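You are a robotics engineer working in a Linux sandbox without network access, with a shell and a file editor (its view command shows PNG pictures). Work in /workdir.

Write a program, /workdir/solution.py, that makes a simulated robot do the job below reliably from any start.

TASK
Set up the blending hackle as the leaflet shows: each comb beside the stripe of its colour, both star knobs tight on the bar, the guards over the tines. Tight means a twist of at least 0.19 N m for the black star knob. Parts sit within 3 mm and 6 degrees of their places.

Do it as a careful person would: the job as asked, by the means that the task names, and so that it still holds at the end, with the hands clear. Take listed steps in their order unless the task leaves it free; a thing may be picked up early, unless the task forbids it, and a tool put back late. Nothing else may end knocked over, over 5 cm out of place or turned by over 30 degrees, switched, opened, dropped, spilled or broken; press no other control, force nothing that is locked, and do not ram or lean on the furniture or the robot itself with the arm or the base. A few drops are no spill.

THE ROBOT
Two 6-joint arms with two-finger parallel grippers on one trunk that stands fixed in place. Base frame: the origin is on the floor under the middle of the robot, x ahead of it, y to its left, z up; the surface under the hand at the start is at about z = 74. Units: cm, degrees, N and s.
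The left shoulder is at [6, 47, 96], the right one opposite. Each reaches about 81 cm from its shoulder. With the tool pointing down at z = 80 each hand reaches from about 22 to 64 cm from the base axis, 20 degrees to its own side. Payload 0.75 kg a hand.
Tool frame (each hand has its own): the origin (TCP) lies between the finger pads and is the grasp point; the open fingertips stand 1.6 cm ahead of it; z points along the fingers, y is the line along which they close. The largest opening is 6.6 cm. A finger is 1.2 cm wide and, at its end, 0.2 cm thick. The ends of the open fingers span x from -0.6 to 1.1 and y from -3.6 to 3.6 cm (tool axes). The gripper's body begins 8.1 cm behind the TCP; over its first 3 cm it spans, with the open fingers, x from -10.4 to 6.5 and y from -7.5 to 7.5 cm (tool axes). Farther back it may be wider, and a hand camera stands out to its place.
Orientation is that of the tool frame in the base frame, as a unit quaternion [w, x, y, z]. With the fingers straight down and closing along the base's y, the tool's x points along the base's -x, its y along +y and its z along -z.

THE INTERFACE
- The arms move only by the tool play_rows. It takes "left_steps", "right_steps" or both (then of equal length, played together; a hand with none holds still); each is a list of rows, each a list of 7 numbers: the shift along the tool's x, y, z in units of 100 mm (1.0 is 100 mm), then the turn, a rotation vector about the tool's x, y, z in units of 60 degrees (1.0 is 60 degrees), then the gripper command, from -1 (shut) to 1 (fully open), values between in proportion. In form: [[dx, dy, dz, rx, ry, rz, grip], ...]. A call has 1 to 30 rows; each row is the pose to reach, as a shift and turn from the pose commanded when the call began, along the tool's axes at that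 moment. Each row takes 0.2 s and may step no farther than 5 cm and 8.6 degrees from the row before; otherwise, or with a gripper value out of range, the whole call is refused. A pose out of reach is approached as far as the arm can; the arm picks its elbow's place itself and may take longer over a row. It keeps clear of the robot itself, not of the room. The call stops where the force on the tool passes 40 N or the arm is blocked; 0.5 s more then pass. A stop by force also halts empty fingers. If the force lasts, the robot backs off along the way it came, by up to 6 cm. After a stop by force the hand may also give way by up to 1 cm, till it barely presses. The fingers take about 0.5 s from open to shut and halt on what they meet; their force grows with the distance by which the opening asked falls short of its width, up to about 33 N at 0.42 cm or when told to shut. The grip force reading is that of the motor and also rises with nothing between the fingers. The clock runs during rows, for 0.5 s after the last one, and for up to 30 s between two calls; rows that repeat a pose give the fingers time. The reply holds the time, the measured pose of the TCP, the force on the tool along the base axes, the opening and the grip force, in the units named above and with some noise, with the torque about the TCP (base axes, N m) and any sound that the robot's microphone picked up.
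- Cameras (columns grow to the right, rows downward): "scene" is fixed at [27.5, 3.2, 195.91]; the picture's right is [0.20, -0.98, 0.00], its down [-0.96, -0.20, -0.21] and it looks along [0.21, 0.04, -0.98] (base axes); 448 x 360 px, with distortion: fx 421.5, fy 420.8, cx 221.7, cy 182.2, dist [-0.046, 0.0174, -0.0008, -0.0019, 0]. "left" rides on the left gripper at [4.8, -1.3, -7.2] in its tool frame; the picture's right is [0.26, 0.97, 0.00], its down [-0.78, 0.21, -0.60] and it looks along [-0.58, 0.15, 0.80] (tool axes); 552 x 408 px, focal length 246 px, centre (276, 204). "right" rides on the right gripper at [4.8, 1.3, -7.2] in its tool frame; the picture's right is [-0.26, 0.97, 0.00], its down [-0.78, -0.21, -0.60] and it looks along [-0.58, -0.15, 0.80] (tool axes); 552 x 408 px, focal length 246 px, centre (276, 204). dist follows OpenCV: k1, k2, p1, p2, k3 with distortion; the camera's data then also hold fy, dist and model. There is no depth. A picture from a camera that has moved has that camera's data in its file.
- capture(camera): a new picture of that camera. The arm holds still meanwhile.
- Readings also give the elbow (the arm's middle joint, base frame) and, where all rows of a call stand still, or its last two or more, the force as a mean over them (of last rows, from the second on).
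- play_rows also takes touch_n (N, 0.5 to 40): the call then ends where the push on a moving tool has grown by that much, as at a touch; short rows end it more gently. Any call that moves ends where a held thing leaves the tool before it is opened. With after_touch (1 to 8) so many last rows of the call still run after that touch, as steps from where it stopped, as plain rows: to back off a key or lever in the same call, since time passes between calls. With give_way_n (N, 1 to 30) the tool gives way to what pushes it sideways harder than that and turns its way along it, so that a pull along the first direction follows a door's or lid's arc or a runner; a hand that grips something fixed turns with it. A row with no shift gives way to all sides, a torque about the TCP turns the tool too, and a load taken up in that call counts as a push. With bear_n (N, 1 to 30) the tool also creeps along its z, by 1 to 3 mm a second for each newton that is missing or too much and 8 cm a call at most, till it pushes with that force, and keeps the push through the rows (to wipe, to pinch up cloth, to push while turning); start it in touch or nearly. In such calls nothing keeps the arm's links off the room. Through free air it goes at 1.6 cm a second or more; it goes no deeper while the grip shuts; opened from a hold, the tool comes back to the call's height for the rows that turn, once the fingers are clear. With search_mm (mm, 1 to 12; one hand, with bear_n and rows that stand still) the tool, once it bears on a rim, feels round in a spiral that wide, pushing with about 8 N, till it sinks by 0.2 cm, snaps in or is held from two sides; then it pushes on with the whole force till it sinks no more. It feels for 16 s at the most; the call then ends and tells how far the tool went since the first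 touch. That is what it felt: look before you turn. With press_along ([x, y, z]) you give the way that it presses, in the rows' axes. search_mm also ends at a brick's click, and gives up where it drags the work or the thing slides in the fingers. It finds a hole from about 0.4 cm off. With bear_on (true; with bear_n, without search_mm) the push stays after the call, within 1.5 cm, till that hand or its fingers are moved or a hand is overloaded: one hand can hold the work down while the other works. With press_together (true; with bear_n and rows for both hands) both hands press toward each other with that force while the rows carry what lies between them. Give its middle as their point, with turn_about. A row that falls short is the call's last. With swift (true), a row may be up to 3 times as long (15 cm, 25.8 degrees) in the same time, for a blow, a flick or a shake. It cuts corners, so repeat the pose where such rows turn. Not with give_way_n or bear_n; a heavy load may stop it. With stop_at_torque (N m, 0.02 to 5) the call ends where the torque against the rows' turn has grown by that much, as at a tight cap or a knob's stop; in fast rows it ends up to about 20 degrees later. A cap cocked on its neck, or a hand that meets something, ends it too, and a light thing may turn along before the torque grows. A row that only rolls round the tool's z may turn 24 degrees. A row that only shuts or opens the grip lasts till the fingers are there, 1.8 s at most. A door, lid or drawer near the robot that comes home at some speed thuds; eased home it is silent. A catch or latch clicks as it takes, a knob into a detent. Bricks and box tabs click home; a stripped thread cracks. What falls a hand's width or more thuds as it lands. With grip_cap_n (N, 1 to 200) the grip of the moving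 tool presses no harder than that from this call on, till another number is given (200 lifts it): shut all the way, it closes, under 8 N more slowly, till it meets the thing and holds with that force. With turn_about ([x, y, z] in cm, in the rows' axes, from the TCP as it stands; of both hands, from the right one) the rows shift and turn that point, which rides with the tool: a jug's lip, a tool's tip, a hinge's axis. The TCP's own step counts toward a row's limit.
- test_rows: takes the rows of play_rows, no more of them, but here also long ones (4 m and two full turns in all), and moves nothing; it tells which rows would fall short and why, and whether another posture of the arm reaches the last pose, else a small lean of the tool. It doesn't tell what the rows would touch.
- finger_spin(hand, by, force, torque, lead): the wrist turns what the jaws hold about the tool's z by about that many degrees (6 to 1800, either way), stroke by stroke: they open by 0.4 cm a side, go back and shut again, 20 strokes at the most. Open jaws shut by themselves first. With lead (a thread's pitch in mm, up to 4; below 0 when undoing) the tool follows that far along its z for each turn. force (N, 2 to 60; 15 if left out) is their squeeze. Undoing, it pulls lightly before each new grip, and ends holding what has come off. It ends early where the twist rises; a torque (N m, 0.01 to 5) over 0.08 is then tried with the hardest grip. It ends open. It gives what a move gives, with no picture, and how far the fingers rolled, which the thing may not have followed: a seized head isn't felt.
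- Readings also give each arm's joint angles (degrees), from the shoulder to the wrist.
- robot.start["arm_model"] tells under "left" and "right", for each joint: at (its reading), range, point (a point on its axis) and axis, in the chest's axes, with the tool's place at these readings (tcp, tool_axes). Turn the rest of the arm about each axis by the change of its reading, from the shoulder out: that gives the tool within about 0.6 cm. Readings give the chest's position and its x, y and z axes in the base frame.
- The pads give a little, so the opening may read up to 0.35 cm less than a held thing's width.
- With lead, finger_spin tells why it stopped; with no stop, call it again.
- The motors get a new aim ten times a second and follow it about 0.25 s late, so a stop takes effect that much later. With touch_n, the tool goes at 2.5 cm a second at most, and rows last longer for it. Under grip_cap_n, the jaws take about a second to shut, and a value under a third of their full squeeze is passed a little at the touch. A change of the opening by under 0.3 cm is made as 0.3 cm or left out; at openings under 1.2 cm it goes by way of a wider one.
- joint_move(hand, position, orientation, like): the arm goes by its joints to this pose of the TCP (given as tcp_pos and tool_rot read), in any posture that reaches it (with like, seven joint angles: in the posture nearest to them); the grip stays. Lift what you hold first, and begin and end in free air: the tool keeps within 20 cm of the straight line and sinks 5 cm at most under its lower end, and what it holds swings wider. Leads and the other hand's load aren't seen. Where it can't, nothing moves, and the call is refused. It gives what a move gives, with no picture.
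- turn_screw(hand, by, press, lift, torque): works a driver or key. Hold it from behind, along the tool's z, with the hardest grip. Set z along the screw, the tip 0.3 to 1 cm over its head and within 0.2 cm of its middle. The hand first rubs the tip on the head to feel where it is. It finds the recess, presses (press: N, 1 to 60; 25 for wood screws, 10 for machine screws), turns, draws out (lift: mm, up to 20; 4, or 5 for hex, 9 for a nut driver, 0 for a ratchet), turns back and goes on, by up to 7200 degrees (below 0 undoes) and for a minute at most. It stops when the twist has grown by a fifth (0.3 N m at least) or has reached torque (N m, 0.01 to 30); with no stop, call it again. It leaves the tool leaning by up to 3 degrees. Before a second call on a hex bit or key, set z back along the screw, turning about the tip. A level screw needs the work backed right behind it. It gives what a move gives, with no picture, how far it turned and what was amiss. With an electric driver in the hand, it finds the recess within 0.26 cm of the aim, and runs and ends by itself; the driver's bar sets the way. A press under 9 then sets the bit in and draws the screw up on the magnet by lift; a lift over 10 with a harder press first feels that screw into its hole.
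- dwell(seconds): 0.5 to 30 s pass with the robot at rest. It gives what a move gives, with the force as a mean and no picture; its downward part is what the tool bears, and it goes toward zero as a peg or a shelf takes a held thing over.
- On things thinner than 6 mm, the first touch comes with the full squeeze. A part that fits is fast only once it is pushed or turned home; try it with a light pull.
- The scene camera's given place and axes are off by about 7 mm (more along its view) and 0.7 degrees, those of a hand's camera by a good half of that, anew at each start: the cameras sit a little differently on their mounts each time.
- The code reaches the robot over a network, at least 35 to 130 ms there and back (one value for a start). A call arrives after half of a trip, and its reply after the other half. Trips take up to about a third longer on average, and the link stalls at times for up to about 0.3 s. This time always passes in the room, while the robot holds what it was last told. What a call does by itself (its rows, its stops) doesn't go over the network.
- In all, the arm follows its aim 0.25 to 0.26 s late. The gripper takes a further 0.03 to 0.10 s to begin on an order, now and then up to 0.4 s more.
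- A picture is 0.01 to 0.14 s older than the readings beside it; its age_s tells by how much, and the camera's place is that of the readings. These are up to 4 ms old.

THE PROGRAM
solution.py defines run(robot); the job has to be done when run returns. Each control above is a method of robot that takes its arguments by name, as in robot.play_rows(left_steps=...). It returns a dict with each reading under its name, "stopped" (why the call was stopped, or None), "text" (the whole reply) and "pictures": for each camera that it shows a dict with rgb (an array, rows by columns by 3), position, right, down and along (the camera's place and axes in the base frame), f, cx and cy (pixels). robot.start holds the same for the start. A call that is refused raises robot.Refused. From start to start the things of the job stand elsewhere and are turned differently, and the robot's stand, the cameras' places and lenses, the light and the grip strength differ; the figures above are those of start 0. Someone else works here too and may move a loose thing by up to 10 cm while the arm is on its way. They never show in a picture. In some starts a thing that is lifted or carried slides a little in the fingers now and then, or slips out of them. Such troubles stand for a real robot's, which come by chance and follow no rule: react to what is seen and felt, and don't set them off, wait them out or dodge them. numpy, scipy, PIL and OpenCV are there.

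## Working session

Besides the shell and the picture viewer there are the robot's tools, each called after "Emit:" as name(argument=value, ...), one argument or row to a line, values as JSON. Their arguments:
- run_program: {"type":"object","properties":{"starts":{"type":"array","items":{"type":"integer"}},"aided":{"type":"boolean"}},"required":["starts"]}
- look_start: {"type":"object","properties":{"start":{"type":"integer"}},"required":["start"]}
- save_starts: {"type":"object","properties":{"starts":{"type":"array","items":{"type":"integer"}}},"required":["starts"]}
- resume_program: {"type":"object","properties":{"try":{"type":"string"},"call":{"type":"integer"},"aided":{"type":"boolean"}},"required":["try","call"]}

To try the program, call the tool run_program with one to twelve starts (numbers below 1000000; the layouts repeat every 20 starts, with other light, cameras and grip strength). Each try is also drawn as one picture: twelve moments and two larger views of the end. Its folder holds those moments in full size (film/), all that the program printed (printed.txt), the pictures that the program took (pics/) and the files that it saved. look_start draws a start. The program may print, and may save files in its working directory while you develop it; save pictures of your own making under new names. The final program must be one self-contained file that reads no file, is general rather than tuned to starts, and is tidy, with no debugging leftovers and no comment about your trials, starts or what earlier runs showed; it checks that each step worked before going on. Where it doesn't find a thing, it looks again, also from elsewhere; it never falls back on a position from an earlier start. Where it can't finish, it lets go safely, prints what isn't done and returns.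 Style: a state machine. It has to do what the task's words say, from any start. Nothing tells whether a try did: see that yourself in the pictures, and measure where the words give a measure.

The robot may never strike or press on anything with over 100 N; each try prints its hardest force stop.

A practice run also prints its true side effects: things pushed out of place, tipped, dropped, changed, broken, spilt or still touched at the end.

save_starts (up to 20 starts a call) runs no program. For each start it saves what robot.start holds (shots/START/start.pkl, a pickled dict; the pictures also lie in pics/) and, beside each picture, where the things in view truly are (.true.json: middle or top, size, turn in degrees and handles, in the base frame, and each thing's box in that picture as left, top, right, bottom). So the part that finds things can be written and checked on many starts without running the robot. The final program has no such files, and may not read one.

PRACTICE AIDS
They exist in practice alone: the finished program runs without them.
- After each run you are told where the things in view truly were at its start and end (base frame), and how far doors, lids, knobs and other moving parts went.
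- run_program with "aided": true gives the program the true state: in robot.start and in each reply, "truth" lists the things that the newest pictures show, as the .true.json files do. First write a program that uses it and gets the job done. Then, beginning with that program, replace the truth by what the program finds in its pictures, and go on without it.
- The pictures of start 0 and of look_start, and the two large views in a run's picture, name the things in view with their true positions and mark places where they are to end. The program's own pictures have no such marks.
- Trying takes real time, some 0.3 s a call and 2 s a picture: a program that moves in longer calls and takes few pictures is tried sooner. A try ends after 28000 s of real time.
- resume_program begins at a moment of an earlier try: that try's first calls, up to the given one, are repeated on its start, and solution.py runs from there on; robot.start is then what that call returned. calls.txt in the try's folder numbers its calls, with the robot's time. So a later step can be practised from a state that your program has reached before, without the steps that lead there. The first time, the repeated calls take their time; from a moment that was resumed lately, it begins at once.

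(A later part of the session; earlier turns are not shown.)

```bash
cd /workdir && cat src/40_parts.py src/50_room.py
```

```text
# ------------------------------------------------------------------ the parts

RED_CHANNEL, GREEN_CHANNEL = np.array([1.0, 0, 0]), np.array([0, 1.0, 0])
WARM = np.array([1.0, 0, -1.0])

# The block's frame: origin in the middle of its top, x along it, the blue stripe towards +y.
BLOCK_TOP, BLOCK_LENGTH, BLOCK_WIDTH = 77.6, 29.0, 9.6
POCKET_X, POCKET_Y, POCKET_DEPTH = (-6.75, -2.25, 2.25, 6.75), 1.7, 1.2
STUD_X, STUD_TOP, STRIPE_Y = 12.2, 2.1, 3.76
BLOCK_ROWS = [(0, 0, BLOCK_LENGTH, BLOCK_WIDTH, RED_CHANNEL, 1), (0, STRIPE_Y, 17.56, 0.88, RED_CHANNEL, -1),
              (0, -STRIPE_Y, 17.56, 0.88, GREEN_CHANNEL, -1),
              *[(x, POCKET_Y, 4.1, 1.91, RED_CHANNEL, -1) for x in POCKET_X],
              *[(x, -POCKET_Y, 4.1, 1.91, GREEN_CHANNEL, -1) for x in POCKET_X]]
TRAY_TOP, TRAY_FLOOR, TRAY_SIZE, TRAY_RIM = 75.3, 74.6, np.array([33.9, 26.0]), 0.52


def block_model(eye):
    return np.vstack([rectangle_rows(x, y, 0, length, width, colour, eye, sign)
                      for x, y, length, width, colour, sign in BLOCK_ROWS])


def tray_model(eye):
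    (length, width), rim = TRAY_SIZE, TRAY_RIM
    outer = outline_rows([box(length, width, TABLE - TRAY_TOP, 0)], eye, WARM)
    rows = [outer]
    for axis, side in itertools.product((0, 1), (1, -1)):
        inward, half = -side * np.eye(3)[axis], np.r_[TRAY_SIZE / 2 - rim, 0]
        middle, along = -inward * half, np.eye(3)[1 - axis] * half
        middle[2] = TRAY_FLOOR - TRAY_TOP if inward @ (eye - middle) > 0 else 0
        rows.append(edge_rows(middle - along, middle + along, inward, WARM, eye))
    return np.vstack(rows)


def search_block(views):
    plan = Plan((16, -36), (78, 32), 0.4)
    top = [(0, 0, BLOCK_LENGTH, BLOCK_WIDTH, 1.0), (0, STRIPE_Y, 18, 0.9, -1), (0, -STRIPE_Y, 18, 0.9, -1)]
    around = [(0, 0, BLOCK_LENGTH + 6, BLOCK_WIDTH + 6, 1.0), (0, 0, BLOCK_LENGTH, BLOCK_WIDTH, -1.0)]
    layers = [(plan.layer(views, "wood", BLOCK_TOP), top), (plan.layer(views, "table", BLOCK_TOP), around),
              (plan.layer(views, "blue", BLOCK_TOP), [(0, STRIPE_Y, 18, 0.9, 4)]),
              (plan.layer(views, "red", BLOCK_TOP), [(0, -STRIPE_Y, 18, 0.9, 4)])]
    return [flat(x, y, BLOCK_TOP, yaw) for _, x, y, yaw in plan.search(layers, np.arange(-180, 180, 4), 3)]


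def with_blue_left(view, block):
    """The block's pose, turned round if its bluer stripe lies on the wrong side."""
    warmth = []
    for y in (STRIPE_Y, -STRIPE_Y):
        points = apply(block, np.linspace((-8, y, 0), (8, y, 0), 33))
        colours = view.sample(view.rgb, view.project(points))[view.shows(points)] + 8
        warmth.append(np.log(colours[:, 0] / colours[:, 2]).mean() if len(colours) else 0.4)
    return block if warmth[0] < warmth[1] else block @ turn(z=180)


def search_tray(views, side):
    plan = Plan((15, side * 35 - 35), (85, side * 35 + 35), 0.4)
    length, width = TRAY_SIZE
    rim = [(0, 0, length + 0.6, width + 0.6, 2), (0, 0, length - 1.8, width - 1.8, -2)]
    inner = [(0, 0, length - 2, width - 2, 1), (0, 0, length - 7, width - 7, -1)]
    outer = [(0, 0, length + 6, width + 6, 1), (0, 0, length + 1, width + 1, -1)]
    layers = [(plan.layer(views, shade, TRAY_TOP), shape) for shade, shape in
              (("wood", rim), ("grey", inner), ("table", outer))]
    score, x, y, yaw = plan.search(layers, np.arange(-24, 25, 2))[0]
    return score, flat(x, y, TRAY_TOP, yaw)


# A comb's frame: origin between the tines where the fingertips take it, x along the row of tines.
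COMB_GRIP, COMB_HEIGHT = 6.7, 9.2
COMB_COLOURS = {"blue": np.array([0.5, -1.5, 1.0]), "red": np.array([0.8, -1.6, 0.8])}
COMB_CORE = [box(3.76, 1.56, 0.12 - COMB_GRIP, 1.1 - COMB_GRIP), box(3.76, 0.66, 1.09 - COMB_GRIP, 3.1 - COMB_GRIP)]
COMB_SUNK = [box(3.76, 1.56, 1.05 - COMB_GRIP, 1.1 - COMB_GRIP), COMB_CORE[1]]
COMB_BODIES = [box(4.05, 1.85, -COMB_GRIP, 1.25 - COMB_GRIP), box(4.05, 0.95, 1.2 - COMB_GRIP, 3.25 - COMB_GRIP),
               box(3.7, 0.32, 3.25 - COMB_GRIP, COMB_HEIGHT - COMB_GRIP)]


def comb_model(colour, core=COMB_CORE):
    def model(eye):
        rows = outline_rows(core, eye, COMB_COLOURS[colour], rounding=0.12, spacing=0.01)
        enter, leave = COMB_BODIES[2].pierce(eye, rows[:, :3])
        return rows[enter > leave]
    return model


def comb_search(colour):
    def search(views, low, high):
        plan = Plan(low, high, 0.2)
        layer = plan.layer(views, colour, TRAY_FLOOR + 0.3, TRAY_FLOOR + 1.4, TRAY_FLOOR + 2.5, unseen=-1)
        shape = [(0, 0, 4, 0.9, 1.0), (0, 0, 4.8, 2.2, -0.15)]
        return [flat(x, y, TRAY_FLOOR + COMB_GRIP, yaw)
                for score, x, y, yaw in plan.search([(layer, shape)], np.arange(0, 180, 10), 6, (3, 2)) if score > -0.3]
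    return search


# The frames of the bar, a guard and a knob: origin in the middle of the top, x along the part or through a lobe.
BAR_LENGTH, BAR_WIDTH, BAR_HEIGHT = 27.2, 2.3, 1.2
GUARD_LENGTH, GUARD_WIDTH, GUARD_HEIGHT = 19.2, 1.6, 2.6
KNOB_RADIUS, KNOB_HEIGHT = 1.32, 1.8
BAR_BODIES = [box(BAR_LENGTH, BAR_WIDTH, -BAR_HEIGHT, 0)]
GUARD_BODIES = [box(GUARD_LENGTH, GUARD_WIDTH, -GUARD_HEIGHT, 0)]
KNOB_BODIES = [Convex(np.vstack([ring(KNOB_RADIUS, z, 6, phase) for z in (-1.12, -0.06) for phase in (6.3, -6.3)]
                                + [ring(1.23, 0, 12, 15)])), prism(0.68, -KNOB_HEIGHT, -1.11, 12)]


def bar_model(eye):
    holes = [circle_rows(x, 0, 0, 0.37, GREY, 12) * np.r_[np.ones(12), 0] for x in (STUD_X, -STUD_X)]
    return np.vstack([outline_rows(BAR_BODIES, eye, GREY, False), crease_rows(BAR_BODIES, eye, GREY), *holes])


def guard_model(eye):
    return np.vstack([outline_rows(GUARD_BODIES, eye, GREY, False), crease_rows(GUARD_BODIES, eye, GREY)])


def knob_model(eye):
    rows = [outline_rows(KNOB_BODIES, eye, -GREY, spacing=0.01)]
    if unit(eye)[2] > 0.2:
        rows.append(circle_rows(0, 0, 0, 0.325, -GREY, 12))
    return np.vstack(rows)


def disc(radius):
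    return cv2.getStructuringElement(cv2.MORPH_ELLIPSE, (2 * int(radius) + 1,) * 2)


def search_bar(views, low, high):
    plan = Plan(low, high, 0.3)
    light, wood, table = (plan.layer(views, shade, TABLE + 2) for shade in ("light", "wood", "table"))
    ridge = np.sqrt(cv2.morphologyEx(light, cv2.MORPH_TOPHAT, disc(2.4 / plan.cell))) - np.maximum(wood, table) / 2
    strip = [(0, 0, BAR_LENGTH, BAR_WIDTH, 1.3), (0, 0, BAR_LENGTH + 4, BAR_WIDTH + 1.5, -0.3)]
    return [flat(x, y, TABLE + 2, yaw) for _, x, y, yaw in plan.search([(ridge, strip)], np.arange(0, 180, 3), 5)]


def search_guards(views, low, high):
    plan = Plan(low, high, 0.25)
    wood = plan.layer(views, "wood", TRAY_TOP + 0.6, TRAY_TOP + 1.5, unseen=-1)
    light = plan.layer(views, "light", TRAY_TOP + 2, unseen=-1)
    ridge = np.sqrt(cv2.morphologyEx(light, cv2.MORPH_TOPHAT, disc(2 / plan.cell))) + 0.3 * wood
    strip = [(0, 0, GUARD_LENGTH, GUARD_WIDTH, 2), (0, 0, GUARD_LENGTH + 3, GUARD_WIDTH + 1.8, -0.8)]
    return [flat(x, y, TRAY_TOP + GUARD_HEIGHT, yaw)
            for _, x, y, yaw in plan.search([(ridge, strip)], np.arange(0, 180, 3), 6, (9, 2))]


def search_knobs(views, low, high):
    plan = Plan(low, high, 0.2)
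    light = np.log(cv2.GaussianBlur(plan.layer(views, "light", TRAY_FLOOR + 1), (0, 0), 2.5) + 1.4)
    around = [ndimage.shift(light, step, order=0, cval=-1) for step in ring(2.6 / plan.cell, 0, 10)[:, :2]]
    return [flat(x, y, TRAY_FLOOR + KNOB_HEIGHT, 0)
            for _, x, y, _ in plan.search([(np.sort(around, 0)[1] - light, [(0, 0, 1, 1, 1)])], [0], 6)]


def search_edge(views):
    """Where the table begins."""
    plan = Plan((12, -45), (48, 45), 0.25)
    table = np.sum([np.clip(plan.layer([view], "table", TABLE), -0.3, 1) for view in views], (0, 2))
    rise = np.convolve(table, np.repeat([1, -1], 8), "same")
    return plan.grid[8 + rise[8:-8].argmax(), 0, 0] - plan.cell / 2


class Kind:
    """A sort of thing: its shape, how it is found and fitted in pictures, and how the fingers take it.

    variants are other first guesses for a fit; width is what the shut fingers read on it, depth how far
    under its origin their tips go, play how much it shifts in them as they shut, and symmetry is the turn
    about its upright that leaves it the same."""

    def __init__(self, name, colour, bodies, model, search=None, variants=(), width=0.0, depth=0.0, play=(), symmetry=180):
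        self.name, self.colour, self.bodies, self.model, self.search = name, colour, bodies, model, search
        self.variants, self.width, self.depth, self.play = [np.eye(4), *variants], width, depth, play
        self.symmetry, self.turns = symmetry, (0, 180) if symmetry == 180 else range(0, 360, 15)
        self.seated_model = model
        self.skin = np.vstack([np.linspace(a, b, int(np.linalg.norm(b - a) / 0.7) + 2)
                               for body in bodies for a, b, _, _ in body.edges])
        self.size, self.height = np.ptp(self.skin, axis=0), -self.skin[:, 2].min()
        self.opening = width + 1.4

    def grasps(self, lean, x=0.0):
        """Tool poses in the thing's frame."""
        return [turn(z=angle) @ hand_pose((x, 0, -self.depth), 0, lean) for angle in self.turns]

    def fit(self, view, guess, reaches, screens=()):
        """Fits a loose thing of this kind near the guess. Edges round another colour don't count."""
        sigma = [1.5, 1.5, 0.7, 3, 3, min(20, 120 / self.size[0])]
        fit = best_fit([view], self.model, [guess @ variant for variant in self.variants], sigma, reaches, screens, 0.9)
        inside = view.cover([(fit.pose, self.bodies[:1])]) & (view.shade("free") > 0) & ~view.cover(screens)
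        if inside.any() and view.shade(self.colour)[inside].mean() < -0.7:
            fit.share = 0.0
        return fit


def comb_kind(colour):
    kind = Kind(colour + " comb", colour, COMB_BODIES, comb_model(colour), comb_search(colour), (turn(z=25), turn(z=-25)),
                0.17, 0.0, (0.15, 0.1, 0.2, 3, 5, 3))
    kind.seated_model = comb_model(colour, COMB_SUNK)
    return kind


BLOCK = Kind("block", "wood", [box(BLOCK_LENGTH, BLOCK_WIDTH, TABLE - BLOCK_TOP, -0.02)], block_model)
TRAY = Kind("tray", "grey", [box(*TRAY_SIZE, TABLE - TRAY_TOP, 0)], tray_model)
BLUE_COMB, RED_COMB = comb_kind("blue"), comb_kind("red")
BAR = Kind("bar", "grey", BAR_BODIES, bar_model, search_bar, (shift(x=2.5), shift(x=-2.5)), 2.26, 0.75, (0.3, 0.5, 0.5, 2, 3, 3))
GUARD = Kind("guard", "wood", GUARD_BODIES, guard_model, search_guards, (shift(x=2), shift(x=-2)), 1.5, 1.1,
             (0.3, 0.3, 0.3, 2, 3, 3))
KNOB = Kind("knob", "black", KNOB_BODIES, knob_model, search_knobs, (turn(z=20), turn(z=40)), 2.5, 0.75,
            (0.3, 0.3, 0.15, 3, 3, 15), 60)

# Where the parts belong, in the block's frame and in the leaflet's order.
TINE_TOP, GUARD_ROOF = COMB_HEIGHT - POCKET_DEPTH, 0.6
SEATS = {BLUE_COMB: [shift(x, POCKET_Y, COMB_GRIP - POCKET_DEPTH) for x in POCKET_X],
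         RED_COMB: [shift(x, -POCKET_Y, COMB_GRIP - POCKET_DEPTH) for x in POCKET_X],
         BAR: [shift(z=BAR_HEIGHT)],
         KNOB: [shift(x, 0, BAR_HEIGHT + KNOB_HEIGHT) for x in (STUD_X, -STUD_X)],
         GUARD: [shift(0, y, TINE_TOP + GUARD_ROOF) for y in (POCKET_Y, -POCKET_Y)]}


class Part:
    """A part with its pose: in the base frame while it is loose, in the block's frame once it is fitted."""

    def __init__(self, kind, pose):
        self.kind, self.pose = kind, pose


# ------------------------------------------------------------------ what is where

WIDE, NEAR = (12, 9, 6, 4, 3, 2, 1.5), (6, 4, 3, 2, 1.5)  # how far, in pixels, the rounds of a fit look for edges
WORK_DEPTH = 35.0  # things are put no farther than this behind the table's edge
GROUND = Plan((10, -80), (90, 70), 0.25)
LOOKOUTS = [((29, 35, 106), 0, 10), ((42, 52, 104), -90, 0), ((42, 35, 104), -90, 0), ((38, 17, 104), -90, 5)]


def level(pose):
    return flat(*pose[:3, 3], yaw_of(pose))


def lookout(arm, number, survey=0):
    """Where a hand looks from; each further survey does so from somewhere else."""
    point, heading, lean = LOOKOUTS[number]
    swing = np.sin(2.0 * survey)
    point = np.add(point, [4 * swing, 3 * np.sin(3.7 * survey), -3 * abs(swing)])
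    return hand_pose(point * [1, arm.side, 1], (heading + 12 * swing) * arm.side, lean)


class Room:
    """The table and the things on it, as the hand cameras have shown them."""

    def __init__(self, robot):
        self.arms = self.left, self.right = Arm(robot, "left"), Arm(robot, "right")
        self.calibration = Calibration(self.arms)
        self.edge = self.block = self.bare = None
        self.surveys = 0
        self.trays, self.loose, self.fitted = {}, [], []

    def things(self, but=()):
        """Pose and kind of all that rests on the table, leaving out the given parts and kinds."""
        found = [(pose, TRAY, None) for pose in self.trays.values()] + [(p.pose, p.kind, p) for p in self.loose]
        if self.block is not None:
            found += [(self.block, BLOCK, None)] + [(self.block @ p.pose, p.kind, p) for p in self.fitted]
        return [(pose, kind) for pose, kind, part in found if kind not in but and (part is None or part not in but)]

    def screens(self, but=()):
        held = [(arm.pose @ arm.hold, arm.part.kind) for arm in self.arms if arm.part and arm.part not in but]
        return [(pose, kind.bodies) for pose, kind in self.things([TRAY, *but]) + held]

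    def obstacles(self, but=()):
        return np.vstack([apply(pose, kind.skin) for pose, kind in self.things(but)])

    def open_ground(self, but=(), bare=False):
        """A function that tells how far level points, given as complex numbers, lie from the things.

        With bare, all that was not seen to be the table's bare top counts as a thing too."""
        free = self.bare.copy() if bare else np.ones_like(self.bare)
        for pose, kind in self.things(but):
            GROUND.paint(free, apply(pose, kind.skin), 0)
        gaps = GROUND.cell * np.subtract(*(cv2.distanceTransform(mask, cv2.DIST_L2, 5) for mask in (free, 1 - free)))
        return lambda points: gaps[GROUND.cells(points.real, points.imag)]

    def free_spots(self, kind, wish):
        """Poses in which a part can stand free on the table; the roomiest and nearest to the wish first."""
        steps, half = np.arange(-25.0, 26.0), (kind.size[0] - kind.size[1]) / 2
        offsets, gap, spots = np.add.outer(steps, 1j * steps).ravel(), self.open_ground(bare=True), []
        centres = complex(*wish[:2, 3]) + offsets
        for yaw in (0, 8, -8, 16, -16):
            spine = np.linspace(-half, half, 2 + int(2 * half)) * np.exp(1j * np.radians(yaw_of(wish) + yaw))
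            room = gap(centres[:, None] + spine).min(1) - kind.size[1] / 2
            cost = np.abs(offsets) + 0.15 * abs(yaw) + 6 * np.maximum(2.0 - room, 0)
            spots += [(cost[k], flat(centres[k].real, centres[k].imag, TABLE + kind.height, yaw_of(wish) + yaw))
                      for k in np.argsort(cost + 1e3 * (room < 0.4))[:80] if room[k] >= 0.4]
        return [pose for _, pose in sorted(spots, key=lambda spot: spot[0])]

    def see_block(self, view):
        """Finds the block in the view. Gives its pose as this view has it, or None."""
        screens, fit = self.screens([BLOCK]), None
        if self.block is not None:
            fit = fit_pose([view], block_model, self.block, [1, 1, 0.5, 2, 2, 3], NEAR, screens)
            if fit.share < 0.75:
                fit = fit_pose([view], block_model, self.block, [2, 2, 1, 3, 3, 5], (16, *WIDE), screens)
        if fit is None or fit.share < 0.7:
            fit = best_fit([view], block_model, search_block([view]), [3, 3, 1.5, 4, 4, 8], WIDE)
            fit = fit_pose([view], block_model, with_blue_left(view, fit.pose), [1, 1, 1, 3, 3, 3], NEAR, screens)
        if fit.share < 0.7 or fit.count < 40:
            return None
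        if "block" not in self.calibration.marks:
            self.calibration.add("block", flat(*fit.pose[:2, 3], BLOCK_TOP, yaw_of(fit.pose)))
        self.calibration.loosen("block", 0.03, 0.07)
        seen = self.calibration.update("block", view, fit)
        self.block = self.calibration.place("block")
        return fit_pose([view], block_model, seen, [0.5, 0.5, 0.2, 0.2, 0.2, 1], (2, 1.5),
                        self.screens([BLOCK]), self.block).pose

    def see_tray(self, view, side):
        name, sigma, fit = f"tray {side}", [3, 3, 1.5, 3, 3, 5], None
        if side in self.trays:
            fit = fit_pose([view], tray_model, self.trays[side], sigma, WIDE)
        if fit is None or fit.share < 0.6:
            fit = fit_pose([view], tray_model, search_tray([view], side)[1], sigma, WIDE)
        if fit.share > 0.6 and fit.count > 40:
            if side not in self.trays:
                self.calibration.add(name, flat(*fit.pose[:2, 3], TRAY_TOP, yaw_of(fit.pose)))
            self.calibration.update(name, view, fit)
            self.trays[side] = self.calibration.place(name)

    def look_round(self):
        """Looks over the whole table from both sides and finds everything anew."""
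        self.loose, views = [], []
        for number in range(len(LOOKOUTS)):
            last = number == len(LOOKOUTS) - 1
            for arms in ([[arm] for arm in self.arms] if last else [self.arms]):
                drive({arm: arm.route([lookout(arm, number, self.surveys)], straight=False) for arm in arms})
                for arm in arms:
                    views.append(arm.view())
                    if number == 0 and self.edge is None:
                        arm.balance(views[-1])
                    if not last:
                        self.see_tray(views[-1], arm.side)
                    if number > 0:
                        self.see_block(views[-1])
                    if last:
                        arm.go(lookout(arm, number - 1), straight=False)
        self.surveys += 1
        if self.block is None:
            raise Trouble("the block is not to be seen")
        self.trays = {side: self.calibration.place(f"tray {side}") for side in self.trays}
        for view in views:
            view.move_to(view.arm.pose_at(view.angles) @ view.arm.mount)
        self.edge = self.edge or search_edge(views)
        for view in views:
            view.hide(self.screens())
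        self.bare = (GROUND.layer(views, "table", TABLE, unseen=-1) > -0.3).astype(np.uint8)
        GROUND.paint(self.bare, apply(self.block, box(BLOCK_LENGTH + 4, BLOCK_WIDTH + 4, 0, 1).corners), 1)
        self.bare = cv2.morphologyEx(self.bare, cv2.MORPH_CLOSE, disc(1 / GROUND.cell))
        self.bare[GROUND.grid[..., 0] < self.edge + 0.5] = 0
        for kind in SEATS:
            parts = self.spot(kind, views)
            self.loose += parts
            for view in views:
                view.hide([(part.pose, kind.bodies) for part in parts])

    def spot(self, kind, views):
        """The loose parts of a kind that these views show."""
        fits = []
        for guess in kind.search(views, (self.edge + 0.5, -66), (self.edge + 46, 58)):
            points = apply(guess, kind.model(np.array([0.0, 10.0, 30.0]))[:, :3])
            ranked = sorted(views, key=lambda v: -v.shows(points).mean() / np.linalg.norm(v.eye - guess[:3, 3]))
            fits.append(max((kind.fit(view, guess, NEAR) for view in ranked[:3]), key=Fit.worth))
        parts = []
        for fit in sorted(fits, key=Fit.worth, reverse=True):
            middle = apply(fit.pose, [kind.skin.mean(0)])
            if fit.share > 0.55 and fit.count > 12 and not any(
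                    body.distance(apply(inverse(part.pose), middle))[0] < 0.8 for part in parts for body in kind.bodies):
                parts.append(Part(kind, fit.pose))
        return parts[:len(self.empty_seats(kind))]

    def empty_seats(self, kind):
        return [seat for seat in SEATS[kind] if not any(apart(seat, part.pose) < 1 and part.kind is kind
                                                        for part in self.fitted)]
```

```bash
cd /workdir && cat src/60_tow.py src/70_hands.py
```

```text
# ------------------------------------------------------------------ planning the block's way

SAFE = 87.8  # a hand and what it holds clear everything above this height
LEAN, BAR_LEAN = 12.0, 22.0  # of the fingers; leaning away from the tines keeps them off these
STROKE = 38.0  # a knob is turned from this far before the block's axis to this far past it
BAR_GRIP, GUARD_GRIP = 10.6, 5.5  # how far from their middles these are held
RELAY = 10.8  # how far behind the block's middle the hands pass things to each other


class Tow:
    """Plans the pulls on the block's studs that bring it to where both arms can work on it.

    Level points and directions are complex numbers here."""

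    STEP, SWING = 2.0, 29.0  # cm of a step; how far from the pulled stud the block pivots
    OUTLINE = np.r_[np.add.outer(np.linspace(-14.7, 14.7, 25), [5j, -5j]).ravel(),
                    np.add.outer(np.linspace(-5j, 5j, 9), [14.7, -14.7]).ravel()]

    def __init__(self, room, but=()):
        self.room, self.gap = room, room.open_ground([BLOCK, *but])

    @staticmethod
    def overreach(arm, tips, z, heading, lean=LEAN):
        back, up = (HAND + TIPS[2, 3]) * np.array([np.sin(np.radians(lean)), np.cos(np.radians(lean))])
        return np.hypot(np.abs(tips - back * heading - complex(*arm.shoulder[:2])), z + up - arm.shoulder[2]) - 58.5

    def fault(self, centre, axis):
        """By how many cm the block misses a good place for the work."""
        left, right = self.room.arms
        axis = np.where(axis.imag < 0, -axis, axis)
        outline, relay = centre[:, None] + axis[:, None] * self.OUTLINE, centre - 1j * RELAY * axis
        faults = [self.room.edge + 1.2 - outline.real.min(1), 1.2 - self.gap(outline).min(1),
                  self.overreach(right, relay, TABLE, axis, 28),
                  self.overreach(left, relay + BAR_GRIP * axis, SAFE, -axis, BAR_LEAN),
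                  self.overreach(right, relay - BAR_GRIP * axis, SAFE, axis, BAR_LEAN)]
        for side in (1, -1):
            row, stroke = centre + side * 1j * POCKET_Y * axis, np.exp(side * 1j * np.radians(STROKE))
            faults += [self.overreach(left, row + POCKET_X[0] * axis, BLOCK_TOP + 7, -axis, 30),
                       self.overreach(right, row - GUARD_GRIP * axis, SAFE + 1.5, axis),
                       self.overreach(left, centre + STUD_X * axis, BLOCK_TOP + 4, -axis * stroke),
                       self.overreach(right, centre - STUD_X * axis, BLOCK_TOP + 4, axis * stroke)]
        return np.linalg.norm(np.maximum(faults, 0), axis=0)

    def plan(self):
        """The fault that the best series of pulls leaves, and its first pull: arm, stud, heading, length."""
        block, edge = self.room.block, self.room.edge
        centre, axis = np.array([complex(*block[:2, 3])]), np.array([complex(*block[:2, 0])])
        outline = centre + axis * self.OUTLINE
        least_gap, rear = min(self.gap(outline).min() - 0.25, 0.3), max(outline.real.max() + 0.3, edge + WORK_DEPTH)
        pulls = np.array(list(itertools.product((1, -1), (1, -1), range(0, 360, 15))))
        cost, first = np.zeros(1), np.zeros((1, 4))
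        fault = self.fault(centre, axis)[0]
        best = 3 * fault, fault, None
        for depth in range(5 if fault > 0.9 else 0):
            node, pull = np.divmod(np.arange(len(centre) * len(pulls)), len(pulls))
            state, reached = (centre[node], axis[node], cost[node] + 1, first[node], pulls[pull]), []
            for length in self.STEP * np.arange(1, 9):
                centre, axis, cost, first, pull = state
                side, end, heading = pull.T
                way, stud = np.exp(1j * np.radians(heading)), centre + end * STUD_X * axis
                radial = stud - (SHOULDER[0] + 1j * side * SHOULDER[1])
                outward = (way * radial.conj()).real / np.abs(radial)
                lean = 2.8 * np.maximum(np.abs(radial) + self.STEP * np.maximum(outward, 0) - 58.5, 0)
                axis = axis * np.exp(1j * end * self.STEP * (way / axis).imag / self.SWING)
                centre = stud + self.STEP * way - end * STUD_X * axis
                outline = centre[:, None] + axis[:, None] * self.OUTLINE
                gap = self.gap(outline).min(1)
                cost = cost + self.STEP * (0.05 + 0.008 * lean * np.abs(outward) + 0.3 * np.maximum(outward, 0)
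                                           + 0.15 * np.maximum(1.5 - gap, 0))
                first = first if depth else np.c_[pull, np.full(len(pull), length)]
                fine = ((lean < 32) & (lean * np.abs(outward) < 23) & (outward < 0.7) & (gap > least_gap)
                        & (centre.real > edge + 4.5) & (outline.real.min(1) > max(edge - 7, 19))
                        & (outline.real.max(1) < rear))
                state = [values[fine] for values in (centre, axis, cost, first, pull)]
                reached.append(state)
            centre, axis, cost, first, _ = (np.concatenate(values) for values in zip(*reached))
            if len(centre) == 0:
                break
            fault = self.fault(centre, axis)
            winner = (cost + 3 * fault).argmin()
            if cost[winner] + 3 * fault[winner] < best[0]:
                best = cost[winner] + 3 * fault[winner], fault[winner], first[winner]
            order = np.argsort(cost + 0.6 * fault)
            cells = np.c_[centre.real / 1.2, centre.imag / 1.2, np.angle(axis ** 2, deg=True) / 9][order].round()
            keep = order[np.sort(np.unique(cells, axis=0, return_index=True)[1])[:500]]
            centre, axis, cost, first = centre[keep], axis[keep], cost[keep], first[keep]
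        return best[1:]


# ------------------------------------------------------------------ handling the parts

RETREAT = 4.5  # a hand looks at a part from this far before its grasp
CLOSE = (20, 14, *WIDE[1:])  # the reaches of a fit from that near


def spiral(radius):
    """Level shifts that wind outward to the radius and come back to the middle."""
    angles = np.linspace(0, 6 * np.pi, 25)
    return [shift(*radius * angle / angles[-1] * np.array([np.cos(angle), np.sin(angle)])) for angle in angles] + [shift()]


class Hands(Room):
    """Moves the hands among the things; takes parts, carries them, fits them and sets them down."""

    def holders(self):
        return [arm for arm in self.arms if arm.part]

    @staticmethod
    def lowest(arm, pose):
        """The height of the lowest point of the hand at this pose, with what it holds."""
        shapes = [*finger_screens(pose, arm.opening), (pose, [PALM])]
        if arm.part:
            shapes.append((pose @ arm.hold, arm.part.kind.bodies))
        return min(apply(place, body.corners)[:, 2].min() for place, bodies in shapes for body in bodies)

    def raised(self, arm, pose):
        for _ in range(2):
            pose = arm.nearest(shift(z=max(0, SAFE - self.lowest(arm, pose))) @ pose)
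        return pose

    def travel(self, goals):
        """Leads the hands to their goals, high over all things. Two hands with one part go straight."""
        paths = {}
        for arm, goal in goals.items():
            ends = [arm.solve(self.raised(arm, pose)) for pose in (arm.pose, goal)]
            way = np.linspace(*ends, 2 if len(self.holders()) == 2 else 8)
            paths[arm] = arm.route([*(self.raised(arm, arm.pose_at(angles)) for angles in way), goal],
                                   2.5 if arm.part else 3.5)
        drive(paths)

    @staticmethod
    def rise(arms, height):
        drive({arm: arm.route([arm.nearest(shift(z=height) @ arm.pose)], 1.2) for arm in arms})

    def park(self, *arms):
        away = [arm for arm in arms if apart(arm.pose, lookout(arm, 0)) > 2]
        if away:
            self.travel({arm: lookout(arm, 0) for arm in away})

    def make_way(self, arm):
        self.park(*(other for other in self.arms if other is not arm))

    @staticmethod
    def clearance(pose, opening, obstacles):
        return min(body.distance(apply(inverse(place), obstacles)).min()
                   for place, bodies in [*finger_screens(pose, opening), (pose, [PALM])] for body in bodies)

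    def easiest(self, arm, poses, opening, but=(), tipping=20.0):
        """The number of the tool pose that suits best, or None. The hand may be tipped so far to reach it."""
        obstacles, costs = self.obstacles(but), []
        for wanted in poses:
            pose = arm.nearest(wanted)
            angles, tipped = arm.solve(pose), np.linalg.norm(difference(wanted, pose)[3:])
            cost = np.inf
            if in_range(angles) and tipped <= tipping and abs(angles[5]) < 150:
                gap = min(self.clearance(shift(z=z) @ pose, opening, obstacles) for z in (0, 1.5, 3))
                cost = tipped / 8 + abs(angles[5]) / 90 + abs(angles[5] - arm.angles[5]) / 300 + 6 * max(0.7 - gap, 0)
            costs.append(cost)
        return int(np.argmin(costs)) if min(costs) < 12 else None

    def grasp_for(self, arm, part, grasps):
        best = self.easiest(arm, [part.pose @ grasp for grasp in grasps], part.kind.opening, [part])
        return None if best is None else grasps[best]

    def sight(self, arm, part):
        """The pose of a loose part as the hand before it sees it."""
        view, kind = arm.view(), part.kind
        screens = self.screens([part])
        fit = kind.fit(view, part.pose, CLOSE, screens)
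        if fit.share < 0.7:
            view.hide(screens)
            guesses = kind.search([view], part.pose[:2, 3] - 8, part.pose[:2, 3] + 8)[:3]
            fit = max([fit, *(kind.fit(view, guess, WIDE) for guess in guesses)], key=Fit.worth)
        if fit.share < 0.55 or fit.count < 15:
            raise Trouble(f"the {kind.name} is not where it was")
        turned = yaw_of(fit.pose) - yaw_of(part.pose)
        return fit.pose @ turn(z=wrap(turned, kind.symmetry) - turned)

    def take(self, part, choices):
        """Takes a loose part; choices tells for each hand that is to hold it the grasps to choose from."""
        kind, seen = part.kind, None
        for _ in range(4):
            grasps = {arm: self.grasp_for(arm, part, options) for arm, options in choices.items()}
            if any(grasp is None for grasp in grasps.values()):
                raise Trouble(f"the fingers can't get at the {kind.name}")
            hovers = {arm: arm.nearest(part.pose @ grasp @ shift(z=-RETREAT)) for arm, grasp in grasps.items()}
            if seen and all(within(arm.pose, hover, 2, 25) for arm, hover in hovers.items()):
                break
            for arm in choices:
                arm.opening = max(kind.opening, 4.0)
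            self.travel(hovers)
            seen = {arm: self.sight(arm, part) for arm in choices}
            part.pose = next(iter(seen.values()))
        else:
            raise Trouble(f"the {kind.name} does not stay in one place")
        grip(choices, kind.opening)
        drive({arm: arm.route([arm.nearest(shift(z=z) @ seen[arm] @ grasp) for z in (3, 0)], 1.2)
               for arm, grasp in grasps.items()})
        grip(choices, 0)
        if any(abs(arm.width - kind.width) > 0.35 for arm in choices):
            raise Trouble(f"the fingers did not get the {kind.name}")
        self.loose.remove(part)
        for arm in choices:
            arm.part = part
            arm.hold = arm.taken = inverse(arm.pose) @ seen[arm]
        self.rise(choices, 3)
        for arm in choices:
            self.see_held(arm, arm.view())

    def see_held(self, arm, view):
        """Measures how the part lies in the fingers."""
        kind, screens = arm.part.kind, self.screens([arm.part])
        fit = fit_pose([view], kind.model, arm.pose @ arm.hold, kind.play, WIDE, screens, arm.pose @ arm.taken)
        if fit.share < 0.7:
            slides = [TIPS @ shift(z=z) @ turn(y=angle) @ inverse(TIPS) for z in (0, 0.6) for angle in (0, 8, -8, 18, -18)]
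            slid = best_fit([view], kind.model, [arm.pose @ slide @ arm.hold for slide in slides],
                            np.multiply(kind.play, [4, 1, 4, 1, 3, 1]), WIDE, screens)
            if slid.worth() > 1.3 * fit.worth():
                fit, arm.taken = slid, inverse(arm.pose) @ slid.pose
        if fit.share < 0.45 or abs(arm.width - kind.width) > 0.35:
            raise Trouble(f"the {kind.name} is not seen in the fingers")
        arm.hold = inverse(arm.pose) @ fit.pose

    def let_go(self):
        """Opens the hands that hold a part, lifts them off it and gives the part, which counts as loose."""
        arms = self.holders()
        part = arms[0].part
        part.pose = arms[0].pose @ arms[0].hold
        grip(arms, part.kind.opening)
        self.loose.append(part)
        for arm in arms:
            arm.part = None
        self.rise(arms, 3.5)
        return part

    def put_down(self, wish):
        """Stands the held part on free ground near the wish."""
        arms = self.holders()
        arm, kind = arms[0], arms[0].part.kind
        for spot in self.free_spots(kind, wish):
            ways = [spot @ turn(z=angle) for angle in kind.turns]
            best = self.easiest(arm, [way @ inverse(arm.hold) for way in ways], kind.opening, tipping=1)
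            if best is not None and all(each.reaches(ways[best] @ inverse(each.hold)) for each in arms):
                break
        else:
            raise Trouble(f"there is no room for the {kind.name}")
        self.travel({each: each.nearest(shift(z=1.5) @ ways[best] @ inverse(each.hold)) for each in arms})
        for each in arms:
            self.see_held(each, each.view())
        drive({each: each.route([shift(z=-0.15) @ ways[best] @ inverse(each.hold)], 0.6) for each in arms}, free=False)
        self.let_go()

    def see_seat(self, view, seat):
        block = self.see_block(view)
        if block is None:
            raise Trouble("the block is not where it was")
        return block @ seat

    def aim(self, seat, held=True):
        """Looks with each holding hand. Gives its pose with the part seated, and how far off that it is now."""
        goals, misses = {}, []
        for arm in self.holders():
            view = arm.view()
            if held:
                self.see_held(arm, view)
            place = self.see_seat(view, seat)
            goals[arm] = place @ inverse(arm.hold)
            foot = np.r_[apply(inverse(arm.hold), TIPS[:3, 3])[:2], -arm.part.kind.height]
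            misses.append(apply(arm.pose @ arm.hold, foot) - apply(place, foot))
        return goals, np.array(misses)

    def lower(self, seat, rim, rest=0.0, near=0.12):
        """Lowers the held part into its seat, from over the rim that it has to pass, to where it comes to rest.

        It is first brought this near to the seat's upright."""
        def move(shifts, speed, **options):
            drive({arm: arm.route([arm.nearest(step @ goal) for step in shifts], speed) for arm, goal in goals.items()},
                  **options)

        self.travel({arm: self.raised(arm, self.block @ seat @ inverse(arm.hold)) for arm in self.holders()})
        goals, misses = self.aim(seat)
        move([shift(z=max(misses[:, 2].min() - 1, rim + 1)), shift(z=rim + 1)], 1.5)
        for attempt in range(4):
            for _ in range(5):
                goals, misses = self.aim(seat)
                if np.linalg.norm(misses[:, :2], axis=1).max() < near and np.abs(misses[:, 2] - rim - 0.3).max() < 0.25:
                    break
                move([shift(z=rim + 0.3)], 0.5)
            search = [step @ shift(z=rim - 0.3) for step in spiral(0.15 + 0.1 * attempt)] if attempt else []
            move([shift(z=rim + 0.2), *search, shift(z=rest - 0.2)], 0.4, free=False)
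            goals, misses = self.aim(seat, held=False)
            if misses[:, 2].max() < (rim + rest) / 2:
                return
            move([shift(z=rim + 0.7)], 0.6)
        raise Trouble(f"the {self.holders()[0].part.kind.name} does not go into its place")
```

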